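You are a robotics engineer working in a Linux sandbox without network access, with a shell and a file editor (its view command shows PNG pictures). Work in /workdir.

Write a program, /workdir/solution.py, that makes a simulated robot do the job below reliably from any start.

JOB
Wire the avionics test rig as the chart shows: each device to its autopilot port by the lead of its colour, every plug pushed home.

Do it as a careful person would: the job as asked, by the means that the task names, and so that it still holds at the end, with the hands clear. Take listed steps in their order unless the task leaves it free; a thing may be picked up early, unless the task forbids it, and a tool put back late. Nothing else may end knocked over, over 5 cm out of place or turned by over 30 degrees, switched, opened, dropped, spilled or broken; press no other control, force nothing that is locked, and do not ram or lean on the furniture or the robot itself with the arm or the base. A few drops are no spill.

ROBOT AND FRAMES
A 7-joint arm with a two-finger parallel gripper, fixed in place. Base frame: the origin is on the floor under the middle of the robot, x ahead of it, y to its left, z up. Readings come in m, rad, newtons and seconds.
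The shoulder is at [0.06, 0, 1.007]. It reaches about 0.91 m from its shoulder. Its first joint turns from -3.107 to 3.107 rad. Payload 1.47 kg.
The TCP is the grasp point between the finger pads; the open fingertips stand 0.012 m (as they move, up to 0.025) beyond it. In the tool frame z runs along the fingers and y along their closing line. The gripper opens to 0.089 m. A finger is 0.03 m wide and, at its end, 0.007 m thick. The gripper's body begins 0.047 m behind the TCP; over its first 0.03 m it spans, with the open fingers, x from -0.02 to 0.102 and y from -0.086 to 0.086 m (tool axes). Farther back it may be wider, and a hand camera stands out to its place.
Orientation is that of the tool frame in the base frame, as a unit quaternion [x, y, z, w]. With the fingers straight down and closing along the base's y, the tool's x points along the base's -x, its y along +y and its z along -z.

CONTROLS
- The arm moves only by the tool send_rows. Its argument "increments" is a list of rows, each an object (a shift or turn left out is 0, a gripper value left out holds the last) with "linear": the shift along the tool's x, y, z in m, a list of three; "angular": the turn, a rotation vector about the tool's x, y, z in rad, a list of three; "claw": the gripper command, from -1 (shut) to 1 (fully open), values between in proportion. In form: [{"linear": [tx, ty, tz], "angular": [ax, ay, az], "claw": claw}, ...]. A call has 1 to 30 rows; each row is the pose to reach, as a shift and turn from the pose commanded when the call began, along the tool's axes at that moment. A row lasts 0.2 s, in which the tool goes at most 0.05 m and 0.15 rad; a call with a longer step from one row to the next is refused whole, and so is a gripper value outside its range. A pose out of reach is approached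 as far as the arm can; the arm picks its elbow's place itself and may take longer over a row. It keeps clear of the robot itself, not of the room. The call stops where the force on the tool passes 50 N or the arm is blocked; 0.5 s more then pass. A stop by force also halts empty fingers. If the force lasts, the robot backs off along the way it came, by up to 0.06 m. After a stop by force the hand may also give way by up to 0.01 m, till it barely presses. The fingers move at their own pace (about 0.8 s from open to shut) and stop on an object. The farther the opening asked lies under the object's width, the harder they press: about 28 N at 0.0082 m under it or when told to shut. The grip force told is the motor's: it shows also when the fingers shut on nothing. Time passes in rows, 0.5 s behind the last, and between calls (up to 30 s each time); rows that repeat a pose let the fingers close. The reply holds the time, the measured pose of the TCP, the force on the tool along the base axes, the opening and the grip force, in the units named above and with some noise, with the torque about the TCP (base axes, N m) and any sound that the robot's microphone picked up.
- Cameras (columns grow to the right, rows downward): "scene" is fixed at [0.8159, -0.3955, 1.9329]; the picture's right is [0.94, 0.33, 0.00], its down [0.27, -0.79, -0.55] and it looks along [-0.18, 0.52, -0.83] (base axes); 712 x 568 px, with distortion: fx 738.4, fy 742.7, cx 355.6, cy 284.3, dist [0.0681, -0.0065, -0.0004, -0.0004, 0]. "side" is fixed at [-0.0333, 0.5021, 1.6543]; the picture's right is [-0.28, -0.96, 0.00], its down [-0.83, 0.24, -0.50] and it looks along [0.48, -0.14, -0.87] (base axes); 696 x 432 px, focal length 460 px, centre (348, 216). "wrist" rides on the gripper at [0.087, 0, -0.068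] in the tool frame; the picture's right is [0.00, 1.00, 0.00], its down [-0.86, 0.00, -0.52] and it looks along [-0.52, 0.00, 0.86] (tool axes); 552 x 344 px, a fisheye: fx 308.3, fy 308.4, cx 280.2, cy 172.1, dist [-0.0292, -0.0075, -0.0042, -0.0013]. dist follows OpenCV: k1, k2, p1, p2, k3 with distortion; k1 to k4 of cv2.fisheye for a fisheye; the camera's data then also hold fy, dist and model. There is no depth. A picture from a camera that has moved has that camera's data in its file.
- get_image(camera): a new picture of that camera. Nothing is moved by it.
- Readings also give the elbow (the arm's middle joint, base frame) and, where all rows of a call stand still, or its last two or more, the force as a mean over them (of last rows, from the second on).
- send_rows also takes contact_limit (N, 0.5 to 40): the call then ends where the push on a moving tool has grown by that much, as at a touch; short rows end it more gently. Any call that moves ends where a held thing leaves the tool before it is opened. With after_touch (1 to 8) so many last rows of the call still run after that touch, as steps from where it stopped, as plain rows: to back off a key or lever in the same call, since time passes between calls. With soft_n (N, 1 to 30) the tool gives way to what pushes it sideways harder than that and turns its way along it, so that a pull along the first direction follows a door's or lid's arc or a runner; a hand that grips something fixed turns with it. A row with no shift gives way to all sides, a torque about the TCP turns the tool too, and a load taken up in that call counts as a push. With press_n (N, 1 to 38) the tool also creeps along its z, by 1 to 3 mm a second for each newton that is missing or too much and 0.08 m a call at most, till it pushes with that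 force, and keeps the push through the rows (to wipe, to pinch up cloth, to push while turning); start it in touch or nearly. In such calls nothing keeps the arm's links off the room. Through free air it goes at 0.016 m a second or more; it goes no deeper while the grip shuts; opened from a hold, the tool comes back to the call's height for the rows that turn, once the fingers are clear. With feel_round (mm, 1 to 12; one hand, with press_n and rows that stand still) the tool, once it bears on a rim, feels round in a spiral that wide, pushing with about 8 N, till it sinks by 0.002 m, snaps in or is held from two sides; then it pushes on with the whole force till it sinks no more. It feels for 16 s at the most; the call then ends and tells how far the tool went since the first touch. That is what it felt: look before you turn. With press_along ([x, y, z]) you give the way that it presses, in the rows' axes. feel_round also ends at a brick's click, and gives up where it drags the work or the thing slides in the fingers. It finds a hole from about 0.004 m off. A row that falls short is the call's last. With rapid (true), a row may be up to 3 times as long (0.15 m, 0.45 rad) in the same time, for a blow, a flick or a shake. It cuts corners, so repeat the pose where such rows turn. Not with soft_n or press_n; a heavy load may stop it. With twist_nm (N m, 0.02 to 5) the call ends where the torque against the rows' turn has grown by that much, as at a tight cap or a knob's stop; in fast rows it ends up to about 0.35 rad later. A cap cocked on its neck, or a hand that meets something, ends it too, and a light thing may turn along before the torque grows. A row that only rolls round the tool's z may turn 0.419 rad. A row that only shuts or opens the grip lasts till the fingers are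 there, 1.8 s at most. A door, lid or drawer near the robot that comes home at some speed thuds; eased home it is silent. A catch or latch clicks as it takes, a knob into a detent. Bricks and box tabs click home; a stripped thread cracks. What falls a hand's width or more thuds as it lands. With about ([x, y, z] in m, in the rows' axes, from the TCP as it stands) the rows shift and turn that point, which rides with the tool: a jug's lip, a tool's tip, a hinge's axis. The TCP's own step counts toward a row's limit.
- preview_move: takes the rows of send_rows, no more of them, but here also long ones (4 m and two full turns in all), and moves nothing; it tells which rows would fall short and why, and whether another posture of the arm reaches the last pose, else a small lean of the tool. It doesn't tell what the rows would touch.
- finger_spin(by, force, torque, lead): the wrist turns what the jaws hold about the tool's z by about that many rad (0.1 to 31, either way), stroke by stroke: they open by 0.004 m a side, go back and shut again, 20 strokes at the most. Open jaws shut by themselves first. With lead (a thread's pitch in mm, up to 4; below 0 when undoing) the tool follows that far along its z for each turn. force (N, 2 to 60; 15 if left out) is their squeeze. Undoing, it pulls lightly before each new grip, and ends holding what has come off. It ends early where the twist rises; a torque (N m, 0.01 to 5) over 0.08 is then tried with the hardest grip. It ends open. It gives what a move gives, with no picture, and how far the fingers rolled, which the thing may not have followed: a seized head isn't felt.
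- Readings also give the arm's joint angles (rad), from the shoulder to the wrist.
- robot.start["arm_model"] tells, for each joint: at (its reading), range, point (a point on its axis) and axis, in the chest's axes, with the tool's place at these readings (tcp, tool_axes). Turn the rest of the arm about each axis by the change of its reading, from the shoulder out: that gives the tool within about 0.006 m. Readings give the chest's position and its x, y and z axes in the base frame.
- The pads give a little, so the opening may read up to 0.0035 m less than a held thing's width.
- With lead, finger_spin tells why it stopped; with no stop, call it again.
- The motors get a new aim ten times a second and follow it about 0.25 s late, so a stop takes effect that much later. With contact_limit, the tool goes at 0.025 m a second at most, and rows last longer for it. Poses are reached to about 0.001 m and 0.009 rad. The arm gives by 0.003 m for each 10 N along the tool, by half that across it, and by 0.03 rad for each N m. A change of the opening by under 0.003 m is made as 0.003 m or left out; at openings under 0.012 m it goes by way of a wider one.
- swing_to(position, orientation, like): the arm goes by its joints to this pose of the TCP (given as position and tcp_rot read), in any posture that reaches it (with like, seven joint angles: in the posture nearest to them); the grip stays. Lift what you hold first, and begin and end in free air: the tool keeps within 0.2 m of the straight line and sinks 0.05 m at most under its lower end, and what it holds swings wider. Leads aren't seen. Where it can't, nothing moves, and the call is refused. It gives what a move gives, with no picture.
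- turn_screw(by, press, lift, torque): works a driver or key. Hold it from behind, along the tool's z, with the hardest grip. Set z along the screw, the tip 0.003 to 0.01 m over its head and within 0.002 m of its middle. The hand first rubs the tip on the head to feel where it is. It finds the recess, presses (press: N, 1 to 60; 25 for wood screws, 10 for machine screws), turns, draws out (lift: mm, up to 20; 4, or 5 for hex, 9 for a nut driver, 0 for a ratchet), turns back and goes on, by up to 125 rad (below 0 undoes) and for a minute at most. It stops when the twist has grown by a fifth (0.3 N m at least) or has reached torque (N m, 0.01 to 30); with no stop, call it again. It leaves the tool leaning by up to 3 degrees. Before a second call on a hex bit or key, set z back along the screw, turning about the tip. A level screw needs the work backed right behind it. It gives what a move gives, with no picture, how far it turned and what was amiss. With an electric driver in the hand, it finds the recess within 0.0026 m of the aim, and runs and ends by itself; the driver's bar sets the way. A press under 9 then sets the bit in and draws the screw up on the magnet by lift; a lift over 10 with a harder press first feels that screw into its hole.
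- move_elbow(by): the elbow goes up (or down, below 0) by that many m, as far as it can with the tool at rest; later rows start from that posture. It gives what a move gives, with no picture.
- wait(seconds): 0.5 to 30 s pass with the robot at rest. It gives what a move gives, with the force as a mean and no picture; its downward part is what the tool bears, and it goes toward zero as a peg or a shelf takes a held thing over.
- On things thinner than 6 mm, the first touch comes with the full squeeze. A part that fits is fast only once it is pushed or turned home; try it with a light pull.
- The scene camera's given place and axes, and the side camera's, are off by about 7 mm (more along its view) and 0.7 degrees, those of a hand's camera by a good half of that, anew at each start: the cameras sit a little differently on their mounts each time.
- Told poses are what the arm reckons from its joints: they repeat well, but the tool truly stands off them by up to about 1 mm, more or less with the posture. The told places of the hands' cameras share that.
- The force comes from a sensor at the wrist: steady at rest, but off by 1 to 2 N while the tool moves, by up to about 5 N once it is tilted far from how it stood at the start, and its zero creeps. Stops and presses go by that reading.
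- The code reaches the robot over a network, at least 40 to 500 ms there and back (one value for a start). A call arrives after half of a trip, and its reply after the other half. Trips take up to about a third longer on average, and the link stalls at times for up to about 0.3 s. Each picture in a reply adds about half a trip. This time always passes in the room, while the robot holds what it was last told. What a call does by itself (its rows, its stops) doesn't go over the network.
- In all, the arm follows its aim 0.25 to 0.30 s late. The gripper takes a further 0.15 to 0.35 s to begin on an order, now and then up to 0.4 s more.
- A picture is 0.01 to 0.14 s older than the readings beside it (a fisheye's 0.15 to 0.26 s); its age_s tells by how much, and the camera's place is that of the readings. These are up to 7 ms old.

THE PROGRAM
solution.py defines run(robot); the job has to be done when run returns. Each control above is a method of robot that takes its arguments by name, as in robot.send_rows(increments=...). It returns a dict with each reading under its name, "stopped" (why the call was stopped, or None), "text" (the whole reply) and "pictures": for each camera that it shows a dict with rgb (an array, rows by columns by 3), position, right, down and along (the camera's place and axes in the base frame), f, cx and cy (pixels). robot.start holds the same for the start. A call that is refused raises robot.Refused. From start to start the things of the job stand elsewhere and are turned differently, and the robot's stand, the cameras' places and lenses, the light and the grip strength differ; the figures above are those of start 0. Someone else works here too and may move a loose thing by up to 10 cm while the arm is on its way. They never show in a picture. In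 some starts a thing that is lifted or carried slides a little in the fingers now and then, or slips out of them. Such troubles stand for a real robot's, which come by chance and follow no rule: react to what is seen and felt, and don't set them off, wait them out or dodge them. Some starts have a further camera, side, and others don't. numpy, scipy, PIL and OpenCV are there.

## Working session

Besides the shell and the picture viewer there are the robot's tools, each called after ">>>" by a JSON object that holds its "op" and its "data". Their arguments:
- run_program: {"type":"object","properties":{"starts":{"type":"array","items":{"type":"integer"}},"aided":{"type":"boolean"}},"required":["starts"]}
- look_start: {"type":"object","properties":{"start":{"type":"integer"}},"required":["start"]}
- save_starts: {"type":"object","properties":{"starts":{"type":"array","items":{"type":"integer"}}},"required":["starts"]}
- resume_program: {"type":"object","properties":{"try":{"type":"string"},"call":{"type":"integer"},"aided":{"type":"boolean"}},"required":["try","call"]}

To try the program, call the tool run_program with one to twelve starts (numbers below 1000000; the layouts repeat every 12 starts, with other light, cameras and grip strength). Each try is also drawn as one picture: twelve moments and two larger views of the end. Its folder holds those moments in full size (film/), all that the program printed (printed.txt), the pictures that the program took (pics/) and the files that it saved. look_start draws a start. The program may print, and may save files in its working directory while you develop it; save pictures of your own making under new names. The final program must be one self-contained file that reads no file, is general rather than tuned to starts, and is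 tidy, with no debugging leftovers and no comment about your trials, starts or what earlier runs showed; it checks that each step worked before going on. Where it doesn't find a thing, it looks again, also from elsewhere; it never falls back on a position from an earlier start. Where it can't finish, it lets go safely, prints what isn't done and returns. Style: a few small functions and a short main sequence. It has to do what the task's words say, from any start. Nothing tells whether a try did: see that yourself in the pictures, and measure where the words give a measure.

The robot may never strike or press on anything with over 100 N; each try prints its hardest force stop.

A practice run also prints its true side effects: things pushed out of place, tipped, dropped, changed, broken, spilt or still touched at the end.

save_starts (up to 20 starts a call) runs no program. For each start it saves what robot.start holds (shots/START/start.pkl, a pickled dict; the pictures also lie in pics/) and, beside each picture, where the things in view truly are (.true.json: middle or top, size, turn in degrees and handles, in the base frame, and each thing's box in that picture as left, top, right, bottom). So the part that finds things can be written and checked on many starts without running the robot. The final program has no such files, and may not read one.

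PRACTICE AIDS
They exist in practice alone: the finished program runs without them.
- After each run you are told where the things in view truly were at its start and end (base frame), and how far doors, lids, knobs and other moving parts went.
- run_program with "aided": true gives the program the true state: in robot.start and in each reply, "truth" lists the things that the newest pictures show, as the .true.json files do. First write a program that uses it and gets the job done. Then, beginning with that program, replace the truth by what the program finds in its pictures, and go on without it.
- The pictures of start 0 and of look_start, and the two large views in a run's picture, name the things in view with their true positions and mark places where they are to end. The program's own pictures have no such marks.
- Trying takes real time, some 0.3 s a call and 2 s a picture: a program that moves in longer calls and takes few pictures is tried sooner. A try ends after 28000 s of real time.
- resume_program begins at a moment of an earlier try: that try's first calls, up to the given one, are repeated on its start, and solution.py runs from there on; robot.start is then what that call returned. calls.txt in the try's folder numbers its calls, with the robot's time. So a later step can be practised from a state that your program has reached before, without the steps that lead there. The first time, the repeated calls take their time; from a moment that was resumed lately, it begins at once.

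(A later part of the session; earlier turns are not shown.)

```bash
cd /workdir; sed -n 430,900p dev/sol.py; cat dev/hook.py
```

```text
        for _ in range(2):
            reply = self.robot.send_rows(increments=[{"claw": 2 * opening / FULL_OPENING - 1}])
            if not self.read(reply, self.aim):
                break
        return self.opening

    def picture(self, camera="wrist"):
        """A picture, taken once the arm has come to rest."""
        self.read(self.robot.wait(seconds=0.5), self.aim)
        return self.robot.get_image(camera=camera)["pictures"][camera]

    def look(self):
        return View(self.picture(), self.frame, self.mount)


def finger_reach(tilt):
    """How far the fingers' ends stand ahead of the TCP, and under it."""
    return (FINGER_LENGTH * np.sin(tilt) + FINGER_HALF_WIDTH * np.cos(tilt),
            FINGER_LENGTH * np.cos(tilt) + FINGER_HALF_WIDTH * np.sin(tilt))


def carrying(grip, x, y, z, yaw):
    """The hand pose that puts the middle of the held plug at this place and yaw."""
    plug, turn = grip.plug, yaw - grip.plug.yaw
    place = (x, y, z) + spin(turn) @ (grip.pose[:3] - (plug.x, plug.y, PLUG_AXIS))
    return np.r_[place, grip.pose[3] + turn, grip.pose[4]]


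def carried(grip, pose):
    """Where the middle of the held plug is, and its yaw, at this hand pose."""
    yaw = grip.plug.yaw + pose[3] - grip.pose[3]
    return (*(pose - carrying(grip, 0, 0, 0, yaw))[:3], yaw)


# ---------------------------------------------------------------- the job

def find_rig(hand):
    """Goes to the places where the fixed cameras seem to show the rig, till the hand camera sees it there."""
    guesses = [match_rig(picture, np.array([0, 0, TABLE_HEIGHT, 0]), np.arange(-90, 91, 1.5) * DEG, (0.25, 1), (-0.8, 0.8), 0.003)
               for camera, picture in hand.robot.start["pictures"].items() if camera != "wrist"]
    seen = []
    for _, hand.frame in [guess for rank in zip(*guesses) for guess in rank][:8]:
        with suppress(hand.robot.Refused):
            hand.swing(-0.07, 0, 0.35, 0, LOOK_TILT)
        score, hand.frame = match_rig(hand.picture(), hand.frame, np.arange(-6, 6.1, 0.5) * DEG, (-0.11, 0.15), (-0.48, 0.5), 0.002)[0]
        seen.append((score, hand.frame))
        if score > 0.62:
            break
    score, hand.frame = max(seen, key=lambda match: match[0])
    if score < 0.45:
        raise Failed("the rig is not in sight")


def measure_rig(hand):
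    """Measures the rig's place, and the hand camera's mount, from ever more different views."""
    pictures, hand.mount, spread = [], np.zeros(6), np.r_[[0.01] * 4, [0.004] * 3, [0.007] * 3]
    for x, y, z, yaw, tilt in SIGHTINGS:
        hand.swing(x, y, z, yaw * DEG, tilt * DEG)
        pictures.append(hand.picture())
        hand.frame, hand.mount = fit_rig(pictures, hand.frame, hand.mount, spread, 0.007)


def feel_table(hand, table):
    """Touches a free place on the table, to know its height as the fingers meet it."""
    x, y = table.free_place(Plug(None, 1, 0, 0, 0), -0.1, 0, 0)
    hand.go((x, y, FINGER_LENGTH + 0.07, 0, 0), opening=0)
    hand.go((x, y, FINGER_LENGTH + 0.015, 0, 0), step=0.02)
    if hand.go((x, y, FINGER_LENGTH - 0.008, 0, 0), step=0.002, contact_limit=3):
        hand.floor = np.clip(hand.pose[2] - FINGER_LENGTH, -0.004, 0.004)
    hand.go((x, y, 0.15, 0, 0))


def open_sockets(colour, seated):
    return sorted((socket for socket in CHART[colour] if socket not in seated), key=SOCKETS.get)


def survey(hand):
    """Looks over the table from the middle, and from the sides if something is missing.

    Gives the view from the middle, with the loose plugs, and the sockets whose plugs may not be home: those
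    that were not heard to snap, or all of them after a pop that no empty socket explains.
    """
    filled, plugs = set(), []
    for y in (0, 0.25, -0.25):
        hand.swing(-0.14, y, 0.3, 0, LOOK_TILT)
        if hand.opening < 0.08:
            hand.jaws(FULL_OPENING)
        view = hand.look()
        filled |= filled_sockets(view)
        seated = filled & hand.snapped
        table = Table(view, (-0.27, 0.06), (max(y - 0.49, -0.49), min(y + 0.49, 0.49)), seated)
        overview, plugs = table if y == 0 else overview, distinct(plugs + table.plugs)
        if seated == hand.snapped and all(sum(p.colour == colour and p.score > 0.95 for p in plugs)
                                          >= len(open_sockets(colour, seated)) for colour in CHART):
            break
    hand.snapped = set() if hand.pops > len(hand.snapped - seated) else set(seated)
    overview.seated, overview.plugs, hand.pops = seated, plugs, 0
    return overview, filled - hand.snapped


def traps(socket, colour):
    """Whether a loop from this port could fence in the second plug of a lead that is too short to go round it."""
    out, back = (abs(SOCKETS[socket] - SOCKETS[end]) for end in CHART[colour])
    return socket in PORTS and out < 0.31 and out + back > 0.37


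def hindrance(plug, begun, colour, socket):
    """How badly a loose plug is hindered if the lead of this colour goes into this socket: by its plug, or by its loop."""
    right, left = sorted(SOCKETS[end] for end in CHART[colour])
    depth = 0.24 - 0.45 * (left - right)
    covered = np.clip(min(plug.x + depth, plug.y - right + 0.045, left + 0.045 - plug.y) / 0.03, 0, 1)
    trapped = traps(socket, plug.colour) and (begun or plug.x > -depth - 0.02)
    beside = plug.x > -0.05 and abs(plug.y - SOCKETS[socket]) < 0.06
    return 0.5 * covered * (socket in PORTS) + 1.5 * beside + 2 * trapped


def choose(table, setbacks):
    """The next plug, its socket and the lead's other loose plug.

    Leads near the rig come first, each begun at the end that draws it along. A begun lead is finished
    at once, unless its loop would hinder another lead.
    """
    moves = []
    for colour in CHART:
        sockets = open_sockets(colour, table.seated)
        ends = sorted([p for p in table.plugs if p.colour == colour][:len(sockets)], key=lambda p: p.y)
        if ends:
            first = 0 if np.mean([p.y for p in ends]) > np.mean([SOCKETS[s] for s in sockets]) else -1
            moves.append((ends.pop(first), sockets[first], ends[0] if ends else None))
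    if not moves:
        raise Failed("no loose plug is in sight")
    begun = [colour for colour in CHART if len(open_sockets(colour, table.seated)) == 1]

    def cost(move):
        plug, socket, other = move
        harm = sum(hindrance(p, p.colour in begun, plug.colour, socket) for p, _, _ in moves if p is not plug)
        fresh = 0 if plug.colour in begun else 0.1 + 0.2 * len(begun) + 0.3 * (other is None)
        return fresh + harm + 0.07 * len(setbacks[plug.colour]) - plug.x

    return min(moves, key=cost)


def inspect(hand, plug, seated):
    """Looks at a plug from straight above; gives the plug and the table round it."""
    yaw = np.clip(plug.yaw, -120 * DEG, 120 * DEG)
    hand.swing(*(plug.x, plug.y, 0.1) - 0.055 * heading(yaw), yaw, LOOK_TILT)
    table = Table(hand.look(), plug.x + np.array([-0.12, 0.12]), plug.y + np.array([-0.12, 0.12]), seated)
    near = [p for p in table.plugs if p.colour == plug.colour and apart(p, plug) < 0.035]
    if not near:
        raise Failed(f"the {plug.colour} plug is not where it was")
    return near[0], table


def plan_grasp(table, plug, tried):
    """The least crowded way to take a plug, and its cost. Spans are in mm along and across the plug."""
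    around = grid(np.arange(-50, 50) * CELL, np.arange(-50, 50) * CELL, 0) @ spin(plug.yaw).T + (plug.x, plug.y, 0)
    tall, low, hanging, cords = table.clutter(plug, around)

    def area(things, back, front, middle, half_width):
        return things[50 + back:50 + front, 50 + middle - half_width:50 + middle + half_width].sum()

    def cost(way):
        if way.by_ends:
            crowd = area(tall, -44, 44, way.off, 17) + 0.3 * area(hanging, -27, 27, way.off, 17) + area(cords, -27, 27, 0, 7)
            crowd += sum(area(low & (around[..., 0] < -0.006), *span, way.off, 17) for span in ((-26, -12), (12, 26)))
        else:
            back, front = way.off - 23, way.off + 11
            crowd = area(tall, back, front, 0, 40) + area(low, back, front, 0, 23) + 0.3 * area(hanging, back, front, 0, 22)
            crowd += 0.05 * area(cords, back, front, 0, 20) + area(cords, max(back, -14), min(front, 14), 0, 7)
        detour = 25 + 3 * len(tried) if way in SHIFTING_WAYS else 60 * (Caught in tried[-1:])
        return crowd + 0.4 * abs(way.off) + 30 * tried.count(way) + detour

    return min((cost(way), way) for way in PLUGGING_WAYS + SHIFTING_WAYS)


def grasp_pose(hand, plug, way, socket, least_tilt):
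    """The hand's pose for a grasp. By its sides, a plug is taken with as little tilt as the reach allows."""
    if way.by_ends:
        across = plug.yaw + np.pi / 2
        place = (plug.x, plug.y, hand.floor + FINGER_LENGTH + 0.009) + way.off / 1000 * heading(across)
        return np.r_[place, wrap(2 * across) / 2, 0]
    for tilt in np.arange(least_tilt, 36, 2) * DEG:
        front, under = finger_reach(tilt)
        height = hand.floor + under + np.clip(0.009 - 2 * FINGER_HALF_WIDTH * np.sin(tilt), 0.001, 0.0045)
        place = (plug.x, plug.y, height) + (HALF_LENGTH - 0.004 - front + way.off / 1000) * heading(plug.yaw)
        pose = np.r_[place, plug.yaw, tilt]
        seated = carrying(Grip(plug, pose), -HALF_LENGTH, SOCKETS[socket], HOLE_HEIGHT, 0)
        if max(hand.stretch(pose), hand.stretch(seated)) < REACH:
            break
    return pose


def take(hand, plug, pose, width):
    """Comes down on a plug and shuts the fingers on it."""
    hand.go(pose + 0.055 * UP, opening=width + 0.01, rest=4)
    hand.go(pose + 0.03 * UP)
    if hand.go(pose, step=0.005, contact_limit=3) and hand.pose[2] > pose[2] + 0.0035:
        raise Failed(f"something is in the way at the {plug.colour} plug")
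    if not 0.012 < hand.jaws(0) < width + 0.0018:
        raise Failed(f"the {plug.colour} plug does not lie right in the fingers")
    return Grip(plug, np.r_[pose[:2], hand.pose[2], pose[3:]])


def let_go(hand):
    """Opens the fingers a little and lifts them clear; away from a socket, they feel for cords that hang on to them."""
    x, y, z, yaw, tilt = hand.pose
    above, at_socket = (x, y, max(z, 0.12), yaw, tilt), x > -0.04 and z > 0.045
    for opening, force in ((hand.opening + 0.008, 5), (hand.opening + 0.033, 5), (0, 8), (FULL_OPENING, 20)):
        hand.jaws(np.clip(opening, 0.02, FULL_OPENING))
        if at_socket or not hand.go(above, step=0.01, contact_limit=force):
            break
    hand.go(above, (min(x, -0.06), y, max(z, 0.15), yaw, tilt), step=0.025)


def set_down(hand, grip, table):
    """Lays the held plug on a free place near by; gives the plug as it then lies."""
    x, y, z, yaw = carried(grip, hand.pose)
    goal, height = table.free_place(grip.plug, x, y, yaw), max(z, 0.022)
    hand.go(carrying(grip, x, y, height, yaw), carrying(grip, *goal, height, yaw), step=0.005, contact_limit=6)
    x, y, _, _ = carried(grip, hand.pose)
    hand.go(carrying(grip, x, y, PLUG_AXIS, yaw), step=0.005, contact_limit=3)
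    return grip.plug._replace(x=x, y=y, yaw=yaw)


def pick_up(hand, plug, socket, overview, tried):
    """Takes a plug by its sides, after shifting it to a free place if it is crowded or does not lie flat."""
    for _ in range(3):
        plug, table = inspect(hand, plug, overview.seated)
        cost, way = plan_grasp(table, plug, tried)
        if cost > 70 + 35 * len(tried):
            break
        tried.append(way)
        pose = grasp_pose(hand, plug, way, socket, 16 if NoseUp in tried else 6)
        grip = take(hand, plug, pose, 2 * (HALF_LENGTH if way.by_ends else HALF_WIDTH))
        if way in PLUGGING_WAYS and hand.opening > HALF_WIDTH + PLUG_AXIS:
            return grip
        if not way.by_ends:
            drawn = (plug.x, plug.y, PLUG_AXIS + 0.002) + np.sign(way.off) * 0.025 * heading(plug.yaw)
            hand.go(carrying(grip, *drawn, plug.yaw), step=0.005, contact_limit=4)
        plug = set_down(hand, grip, overview)
        let_go(hand)
    raise Failed(f"the {plug.colour} plug is hemmed in")


def trail(other, goal, lane, beyond):
    """The way (x, y) that a lead's loose plug goes if the lead is drawn along a lane to its socket, and so far beyond."""
    side = np.sign(goal - other.y)

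    def depth(drawn):
        return other.x + (1 - np.exp(-drawn / 0.43)) * (lane - 0.045 * (beyond < 0.05) - other.x)

    x = depth(max(abs(goal - other.y) + beyond - 0.33, 0))
    length = max(abs(goal - other.y) - min(np.sqrt(0.315 ** 2 - (x + 0.06) ** 2), LEAD_LENGTH - beyond), 0)
    drawn = np.r_[np.arange(0, length, 0.01), length]
    return np.c_[depth(drawn), other.y + side * drawn]


def plan_pull(hand, grip, socket, other, table):
    """The places (x, y, yaw) by way of which the held plug draws its lead.

    A loose other plug is to drag nothing along, and to come to lie free and outside of any loop.
    """
    plug, goal = grip.plug, SOCKETS[socket]
    if other is None:
        return [(min(plug.x, -0.08), plug.y, plug.yaw), (-0.08, goal, plug.yaw / 2), (-0.06, goal, 0)]
    side, options = np.sign(goal - other.y), []
    crowding = table.crowding(other, -side * np.pi / 2, 0.011)
    loose = [table.maps[colour] > 0.6 for colour in CHART if colour != plug.colour and open_sockets(colour, table.seated)]
    snags = cv2.GaussianBlur(sum(loose, np.zeros(crowding.shape)), (0, 0), 6)
    fences = [SOCKETS[port] for port in table.seated if traps(port, plug.colour)]
    for lane in np.arange(-0.205, -0.044, 0.01):
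        for beyond in np.arange(0, 0.371 - side * goal, 0.03):
            far = goal + side * beyond
            if beyond and hand.stretch(carrying(grip, lane, far, CARRY_HEIGHT, side * np.pi / 2)) > REACH:
                break
            way = trail(other, goal, lane, beyond)
            x, y = way[-1]
            fenced = sum(side * (fence - y) > -0.02 for fence in fences) * np.clip((x + 0.19) / 0.05, 0, 1)
            cost = crowding[table.cells(way[-1])] + 250 * snags[table.cells(way)].sum() + 100 * fenced
            options.append((cost + 600 * abs(lane - plug.x) + 150 * beyond, lane, far, plug.yaw if beyond else plug.yaw / 2))
    _, lane, far, yaw = min(options)
    return [(lane, plug.y, plug.yaw), (lane, far, yaw), (min(lane, -0.06), goal, 0)]


def before(socket):
    """The place and yaw at which a held plug waits before its socket, in sight of the hand camera."""
    return -NOSE - 0.012, SOCKETS[socket], HOLE_HEIGHT + 0.015, 0


def carry(hand, grip, socket, places, force):
    """Draws the lead along the table, with no more than this force, and brings the held plug before its socket."""
    plug = grip.plug
    route = [(plug.x, plug.y, 0.025, plug.yaw), *((x, y, CARRY_HEIGHT, yaw) for x, y, yaw in places), before(socket)]
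    if hand.go(*(carrying(grip, *place) for place in route), step=0.015, contact_limit=force):
        raise Caught(f"the {plug.colour} lead is caught")


def line_up(hand, grip, socket):
    """Looks at the held plug and the labels; gives the hand pose that has the plug level, its tip at the socket."""
    view, pose = hand.look(), hand.pose
    frame, _ = fit_rig([view.picture], hand.frame, hand.mount, np.r_[[0.002] * 3, [1e-6] * 7], 0.004)
    mouth = spin(-frame[3]) @ (frame - hand.frame)[:3] * (1, 1, 0) + (0, SOCKETS[socket], HOLE_HEIGHT)
    middle, pitch = find_held_plug(view, grip.plug.colour, np.array(carried(grip, pose)[:3]))
    tip = middle + NOSE * np.array([np.cos(pitch), 0, np.sin(pitch)])
    for askew in np.sign(pitch) * np.arange(7) * DEG:
        touch = np.r_[mouth + Rotation.from_euler("y", pitch - askew).apply(pose[:3] - tip), 0, pose[4] - pitch + askew]
        home = touch + TIP_LENGTH * FORWARD
        if home[4] > -10 * DEG and home[0] + finger_reach(max(home[4], 0))[0] < 0.001 and hand.stretch(home) < REACH + 0.005:
            return touch
    raise (NoseUp if pitch > 6 * DEG else Failed)(f"the {grip.plug.colour} plug sits askew in the fingers")


def push(hand, touch):
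    """Pushes the held plug on from where it touches, and harder if it has begun to go in; tells whether it snapped."""
    hand.sounds = ""
    for force in (24, 38):
        hand.go(touch + (0.02 + force / 2000) * FORWARD, step=0.002, contact_limit=force)
        if "snap" in hand.sounds or hand.pose[0] < touch[0] + 0.0025:
            break
    return "snap" in hand.sounds


def insert(hand, grip, socket):
    """Pushes the held plug in till it snaps, trying round the measured place if it meets the socket's face."""
    for y, z in ((0, 0), (0, -1.5), (0, 1.5), (1.2, 0), (-1.2, 0)):
        touch = line_up(hand, grip, socket) + (0, y / 1000, z / 1000, 0, 0)
        hand.go(touch - 0.01 * FORWARD, touch - 0.005 * FORWARD, step=0.01, rest=1)
        if push(hand, touch):
            return hand.snapped.add(socket)
        hand.go(touch - 0.01 * FORWARD, carrying(grip, *before(socket)), step=0.005)
    raise Failed(f"the {grip.plug.colour} plug does not go into {socket}")


def press_home(hand, socket):
    """Takes hold of a plug that is seen at its socket and pushes it home; tells whether it was there."""
    plug = Plug(None, -HALF_LENGTH - 0.003, SOCKETS[socket], 0, 1)
    pose = grasp_pose(hand, plug, PLUGGING_WAYS[0], socket, 6) + (HOLE_HEIGHT - PLUG_AXIS) * UP
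    with suppress(Failed, hand.robot.Refused):
        take(hand, plug, pose, 2 * HALF_WIDTH)
        push(hand, pose - 0.006 * FORWARD)
        hand.snapped.add(socket)
    let_go(hand)
    return socket in hand.snapped


def plug_one(hand, overview, setbacks):
    """Plugs in one more plug and lets go. What went wrong is noted, so that the next try goes another way."""
    plug, socket, other = choose(overview, setbacks)
    tried, grip = setbacks[plug.colour], None
    overview.plugs.remove(plug)
    try:
        grip = pick_up(hand, plug, socket, overview, tried)
        carry(hand, grip, socket, plan_pull(hand, grip, socket, other, overview), min(4 + len(tried), 9))
        insert(hand, grip, socket)
        tried.clear()
    except (Failed, hand.robot.Refused) as trouble:
        print(trouble)
        tried.append(type(trouble))
        if grip and hand.opening > 0.01:
            set_down(hand, grip, overview)
    finally:
        let_go(hand)


def prepare(hand):
    """Finds and measures the rig, and feels for the table."""
    find_rig(hand)
    measure_rig(hand)
    feel_table(hand, survey(hand)[0])
    return True


def advance(hand, setbacks):
    """Looks over the work and does the next step of it; tells whether none was left."""
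    overview, doubtful = survey(hand)
    if len(hand.snapped) == len(SOCKETS):
        return True
    if not any([press_home(hand, socket) for socket in sorted(doubtful)]):
        plug_one(hand, overview, setbacks)
    return False


def repeat(tries, step, hand, *args):
    """Repeats a step till it tells that it is done, also after a failure; tells whether it came to that."""
    for _ in range(tries):
        try:
            if step(hand, *args):
                return True
        except (Failed, hand.robot.Refused) as trouble:
            print(trouble)
    return False


def run(robot):
    hand = Hand(robot)
    if repeat(3, prepare, hand) and repeat(40, advance, hand, {colour: [] for colour in CHART}):
        print("All leads are plugged in.")
    else:
        print("Not plugged in:", ", ".join(socket for socket in SOCKETS if socket not in hand.snapped))


# ======== dev logging ========
import pickle as _pk, traceback as _tb, time as _tm, copy as _cp
_LOG = []
_HAND = [None]
class _Robot:
    def __init__(s, r): s._r = r; s.start = r.start; s.Refused = r.Refused; s.n = 0
    def __getattr__(s, name):
        f = getattr(s._r, name)
        def call(**kw):
            try:
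                rep = f(**kw)
            except Exception as e:
                _LOG.append(('refused', name, kw, str(e))); raise
            s.n += 1
            h = _HAND[0]
            _LOG.append(('call', name, {k: v for k, v in kw.items() if k != 'increments'}, {k: v for k, v in rep.items() if k != 'text'},
                         None if h is None or h.frame is None else (h.frame.copy(), h.mount.copy()), s.n))
            return rep
        return call
def _small(a):
    if isinstance(a, type): return a.__name__
    if isinstance(a, Table): return [_small(a.plugs), sorted(a.seated)]
    if isinstance(a, (Hand, View, _Robot)): return None
    if isinstance(a, np.ndarray): return a.copy() if a.size < 100 else None
    if isinstance(a, dict): return None if ('rgb' in a or 'seen' in a) else {k: _small(v) for k, v in a.items()}
    if hasattr(a, '_fields'): return {k: _small(v) for k, v in a._asdict().items()}
    if isinstance(a, (list, tuple)): return [_small(x) for x in a]
    return _cp.copy(a)
def _trace(name):
    f = globals().get(name)
    if f is None: return
    def g(*a, **k):
        _LOG.append(('in', name, _small(a)))
        try: r = f(*a, **k)
        except Exception as e:
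            _LOG.append(('err', name, str(e))); raise
        _LOG.append(('out', name, _small(r) if name != 'feel_table' else a[0].floor)); return r
    globals()[name] = g
for _n in 'slide plan_way find_rig fit_rig measure_rig feel_table survey choose inspect take plan_pull set_down carry insert let_go plan_grasp pick_up press_home line_up find_held_plug'.split(): _trace(_n)
_init = Hand.__init__
def _i(s, *a, **k): _init(s, *a, **k); _HAND[0] = s
Hand.__init__ = _i
_run = run
def run(robot):
    t0 = _tm.time()
    try: _run(_Robot(robot))
    except Exception: print(_tb.format_exc()[-900:])
    finally:
        _pk.dump(_LOG, open('log.pkl', 'wb'))
        print('real', round(_tm.time() - t0))
```

```bash
cd /workdir; cat dev/order.py; python dev/order.py 2>&1 | tail -40; ls runs; ls shots | head -50; cat dev/sv.py; cat dev/brief.py; cat dev/mkres.py
```

```text
import sys; sys.path.insert(0,'/workdir/dev')
from sv import *
import sol, sol_v4
for n in range(12,24):
    log=load('012_start%d'%n)
    plugs0=[Plug(**p) for p in [e for e in log if e[0]=='out' and e[1]=='survey'][1][2][0][0]]
    for M in (sol_v4,sol):
        class T: pass
        t=T(); t.plugs=list(plugs0); t.seated=set(); seq=[]
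        while len(t.seated)<14:
            try: p,s,o=M.choose(t,{c:[] for c in CHART})
            except Exception: break
            seq.append(s[:3]); t.seated.add(s); t.plugs.remove(p)
            if o is not None:
                t.plugs.remove(o); side=np.sign(SOCKETS[s]-o.y); x=np.clip(0.62*p.x+0.38*o.x-0.018,-0.2,-0.06)
                y=SOCKETS[s]-side*np.sqrt(0.315**2-(x+0.06)**2)
                t.plugs.append(o._replace(x=x,y=y) if side*(y-o.y)>0 else o)
            elif len(sol.open_sockets(p.colour,t.seated))==1:
                t.plugs.append(p._replace(x=-0.08,y=SOCKETS[s]-np.sign(SOCKETS[s])*0.31))
        print(n,M.__name__[3:].ljust(4),' '.join(seq))
12 _v4  ELE COM 7 3 POW 6 AIL 1 5 MOT RUD 2 RAD 4
12      ELE COM 7 3 POW 6 AIL 1 5 MOT RUD 2 RAD 4
13 _v4  COM 7 AIL 1 POW 6 ELE 3 5 MOT RAD 4 RUD 2
13      COM 7 AIL 1 POW 6 ELE 3 5 MOT RAD 4 RUD 2
14 _v4  ELE COM 7 3 5 MOT AIL 1 RAD 4 RUD 2 POW 6
14      ELE COM 7 3 5 MOT AIL RAD 4 1 RUD 2 POW 6
15 _v4  COM 7 ELE POW 6 3 AIL 1 5 MOT RUD 2 RAD 4
15      COM 7 ELE POW 6 3 AIL 1 5 MOT RUD 2 RAD 4
16 _v4  ELE COM 7 POW 3 6 5 MOT AIL 1 RAD 4 RUD 2
16      ELE COM 7 POW 3 6 5 MOT AIL 1 RAD 4 RUD 2
17 _v4  COM 7 ELE POW 6 3 AIL 1 5 MOT RUD 2 RAD 4
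17      COM 7 ELE POW 6 3 AIL 1 5 MOT RUD 2 RAD 4
18 _v4  COM ELE 7 3 POW 6 5 MOT AIL 1 RAD 4 RUD 2
18      COM ELE 7 3 POW 6 5 MOT AIL 1 RAD 4 RUD 2
19 _v4  ELE POW 3 COM 6 7 AIL 1 5 MOT RUD 2 RAD 4
19      ELE POW COM 7 6 3 AIL 1 5 MOT RUD 2 RAD 4
20 _v4  POW ELE 6 COM 7 3 AIL 1 5 MOT RAD 4 RUD 2
20      POW ELE 6 COM 7 3 AIL 1 5 MOT RAD 4 RUD 2
21 _v4  ELE COM 7 POW 3 6 RAD 4 5 MOT AIL 1 RUD 2
21      ELE COM 7 POW 3 6 RAD 4 5 MOT AIL 1 RUD 2
22 _v4  POW AIL 1 COM 7 6 ELE 3 5 MOT RAD 4 RUD 2
22      POW AIL 1 COM 7 6 ELE 3 5 MOT RAD 4 RUD 2
23 _v4  COM 7 ELE 3 POW 6 AIL 1 5 MOT RAD 4 RUD 2
23      COM 7 ELE 3 POW 6 AIL 1 5 MOT RAD 4 RUD 2
002_start10
003_start3
004_start3
005_start3
006_start0
006_start1
006_start10
006_start11
006_start2
006_start4
006_start5
006_start6
006_start8
006_start9
007_start1
007_start3
007_start5
007_start8
008_start3
009_start0
009_start1
009_start10
009_start11
009_start2
009_start3
009_start4
009_start5
009_start6
009_start7
009_start8
009_start9
010_start0
010_start1
010_start10
010_start11
010_start2
010_start3
010_start4
010_start5
010_start6
010_start7
010_start8
010_start9
011_start1
011_start2
011_start5
012_start12
012_start13
012_start14
012_start15
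012_start16
012_start17
012_start18
012_start19
012_start20
012_start21
012_start22
012_start23
013_start24
013_start25
013_start26
013_start27
013_start28
013_start29
013_start30
013_start31
013_start32
013_start33
013_start34
013_start35
015_start33
016_start33
017_start33
018_start33
019_start33
020_start33
021_start33
022_start36
022_start37
022_start38
022_start39
022_start40
022_start41
022_start42
022_start43
022_start44
022_start45
022_start46
022_start47
023_start48
023_start49
023_start50
023_start51
023_start52
023_start53
023_start54
023_start55
023_start56
023_start57
023_start58
023_start59
0
1
10
11
12
13
14
15
16
17
18
19
2
3
4
5
6
600000
600001
600002
600003
600004
600005
600006
600007
600008
600009
600010
600011
600012
600013
600014
600015
600016
600017
600018
600019
7
8
9
"""sv.py OUT COLS RUN [first last]: all survey pictures of a run (from pics/), rectified"""
import sys,json,glob; sys.path.insert(0,'/workdir/dev')
from show import *
from pv import rect
def pics(run):
    out=[]
    for f in sorted(glob.glob(f'/workdir/runs/{run}/pics/*_wrist.json'),key=lambda f:int(f.split('/')[-1].split('_')[0])):
        d=json.load(open(f)); d={k:(np.array(v) if isinstance(v,list) else v) for k,v in d.items()}
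        d['rgb']=cv2.imread(f.replace('.json','.png'))[...,::-1].copy(); d['n']=int(f.split('/')[-1].split('_')[0]); out.append(d)
    return out
def frame_of(run):
    log=load(run); return [e[4] for e in log if e[0]=='call' and e[4]][-1]
if __name__=='__main__':
    run=sys.argv[3]; fr,mo=frame_of(run); ims=[]
    for p in pics(run):
        v=View(p,fr,mo)
        if v.place[2]>0.3 and abs(v.place[1])<0.03 and p['n']>25:
            im=rect(v,(-0.24,0.03),(-0.38,0.40),0.00125); cv2.putText(im,'%d'%p['n'],(3,14),0,0.45,(255,0,255),1); ims.append(im)
    if len(sys.argv)>4: ims=ims[int(sys.argv[4]):int(sys.argv[5])]
    cols=int(sys.argv[2]); ims=[np.pad(i,((0,2),(0,2),(0,0))) for i in ims]
    while len(ims)%cols: ims.append(ims[0]*0)
    cv2.imwrite(sys.argv[1],np.vstack([np.hstack(ims[i:i+cols]) for i in range(0,len(ims),cols)])[...,::-1])
"""brief.py RUN...: one line per attempt"""
import sys; sys.path.insert(0,'/workdir/dev')
from show import *
for run in sys.argv[1:]:
    log=load(run); n=0; line=''; last=None; t=0; lastfit=None
    print('===',run,end='')
    for e in log:
        if e[0]=='call':
            n=e[5]
            if 'position' in e[3] and e[4]:
                last=e[3]; fr=e[4][0]; t=last['time_s']
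                if last.get('heard'): line+=' ['+str(last['heard'])+' x%.0f]'%rigpose(last,fr)[0]
                if e[2].get('contact_limit',0)>30: line+=' P38'
                if last['stopped'] and 'contact_limit' not in e[2]: line+=' STOP(%s)'%last['stopped'][:25]
        elif e[0]=='in' and e[1]=='find_held_plug': expd=e[2][2]
        elif e[0]=='out':
            if e[1]=='measure_rig': line+=' '+fmt(lastfit)
            if e[1]=='feel_table': line+=' floor %.1f z %.1f'%(e[2]*1e3,(e[2]+fr[2])*1e3)
            if e[1]=='fit_rig': lastfit=e[2]
            if e[1]=='choose': print(line); line='%d %.0fs %s'%(n,t,e[2][1])
            if e[1]=='inspect': line+=' '+fmt(e[2][0])
            if e[1]=='plan_grasp': line+=' c%.0f %s%.0f'%(e[2][0],'E' if e[2][1]['by_ends'] else 'S',e[2][1]['off'])
            if e[1]=='plan_way': line+=' G%.0f'%e[2]['u'] if not(e[2]['du'] or e[2]['dv']) else ' SL(%.0f,%.0f)'%(e[2]['du'],e[2]['dv'])
            if e[1]=='plan_pull': line+=' pull%.0f,%.0f'%tuple(1e3*v for v in (e[2] if len(e[2])==2 else e[2][1][:2]))
            if e[1] =='take': line+=' w%.1f'%(last['gripper_width']*1e3)
            if e[1]=='find_held_plug': line+=' h%s p%.0f'%(','.join('%.1f'%v for v in (e[2][0]-expd)*1e3),e[2][1]/DEG)
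            if e[1]=='press_home': line+=' PRESS%s'%e[2]
            if e[1]=='set_down': line+=' down'
        elif e[0]=='err' and e[1]!='line_up' and (e[1]!='pick_up' or 'hemmed' in e[2]): line+=' !%s:%s w%.1f@%d'%(e[1],' '.join(e[2].split()[-4:]),last['gripper_width']*1e3,n)
        elif e[0]=='refused': line+=' REFUSED '+e[3][:60]
    print(line)
"""mkres.py RUN CALL BODYFILE : builds solution.py = sol + state at that call + body + hook"""
import sys; sys.path.insert(0,'/workdir/dev')
from show import *
run,call,body=sys.argv[1],int(sys.argv[2]),open(sys.argv[3]).read()
log=load(run); n=0; floor=0; snapped=set(); sock=None
for e in log:
    if e[0]=='call':
        n=e[5]
        if n>call: break
        if e[4]: fr,mo=e[4]
        if 'snap' in str(e[3].get('heard')) and sock: snapped.add(sock)
    elif e[0]=='out' and e[1]=='feel_table': floor=e[2]
    elif e[0]=='out' and e[1]=='choose': sock=e[2][1]
src=open('/workdir/dev/sol.py').read()+f'''

def restore(robot):
    hand = Hand(robot)
    hand.frame, hand.mount, hand.floor, hand.snapped = np.array({fr.tolist()}), np.array({mo.tolist()}), {float(floor)}, set({sorted(snapped)})
    return hand

'''+body+open('/workdir/dev/hook.py').read()
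open('/workdir/solution.py','w').write(src); print(floor,snapped)
```

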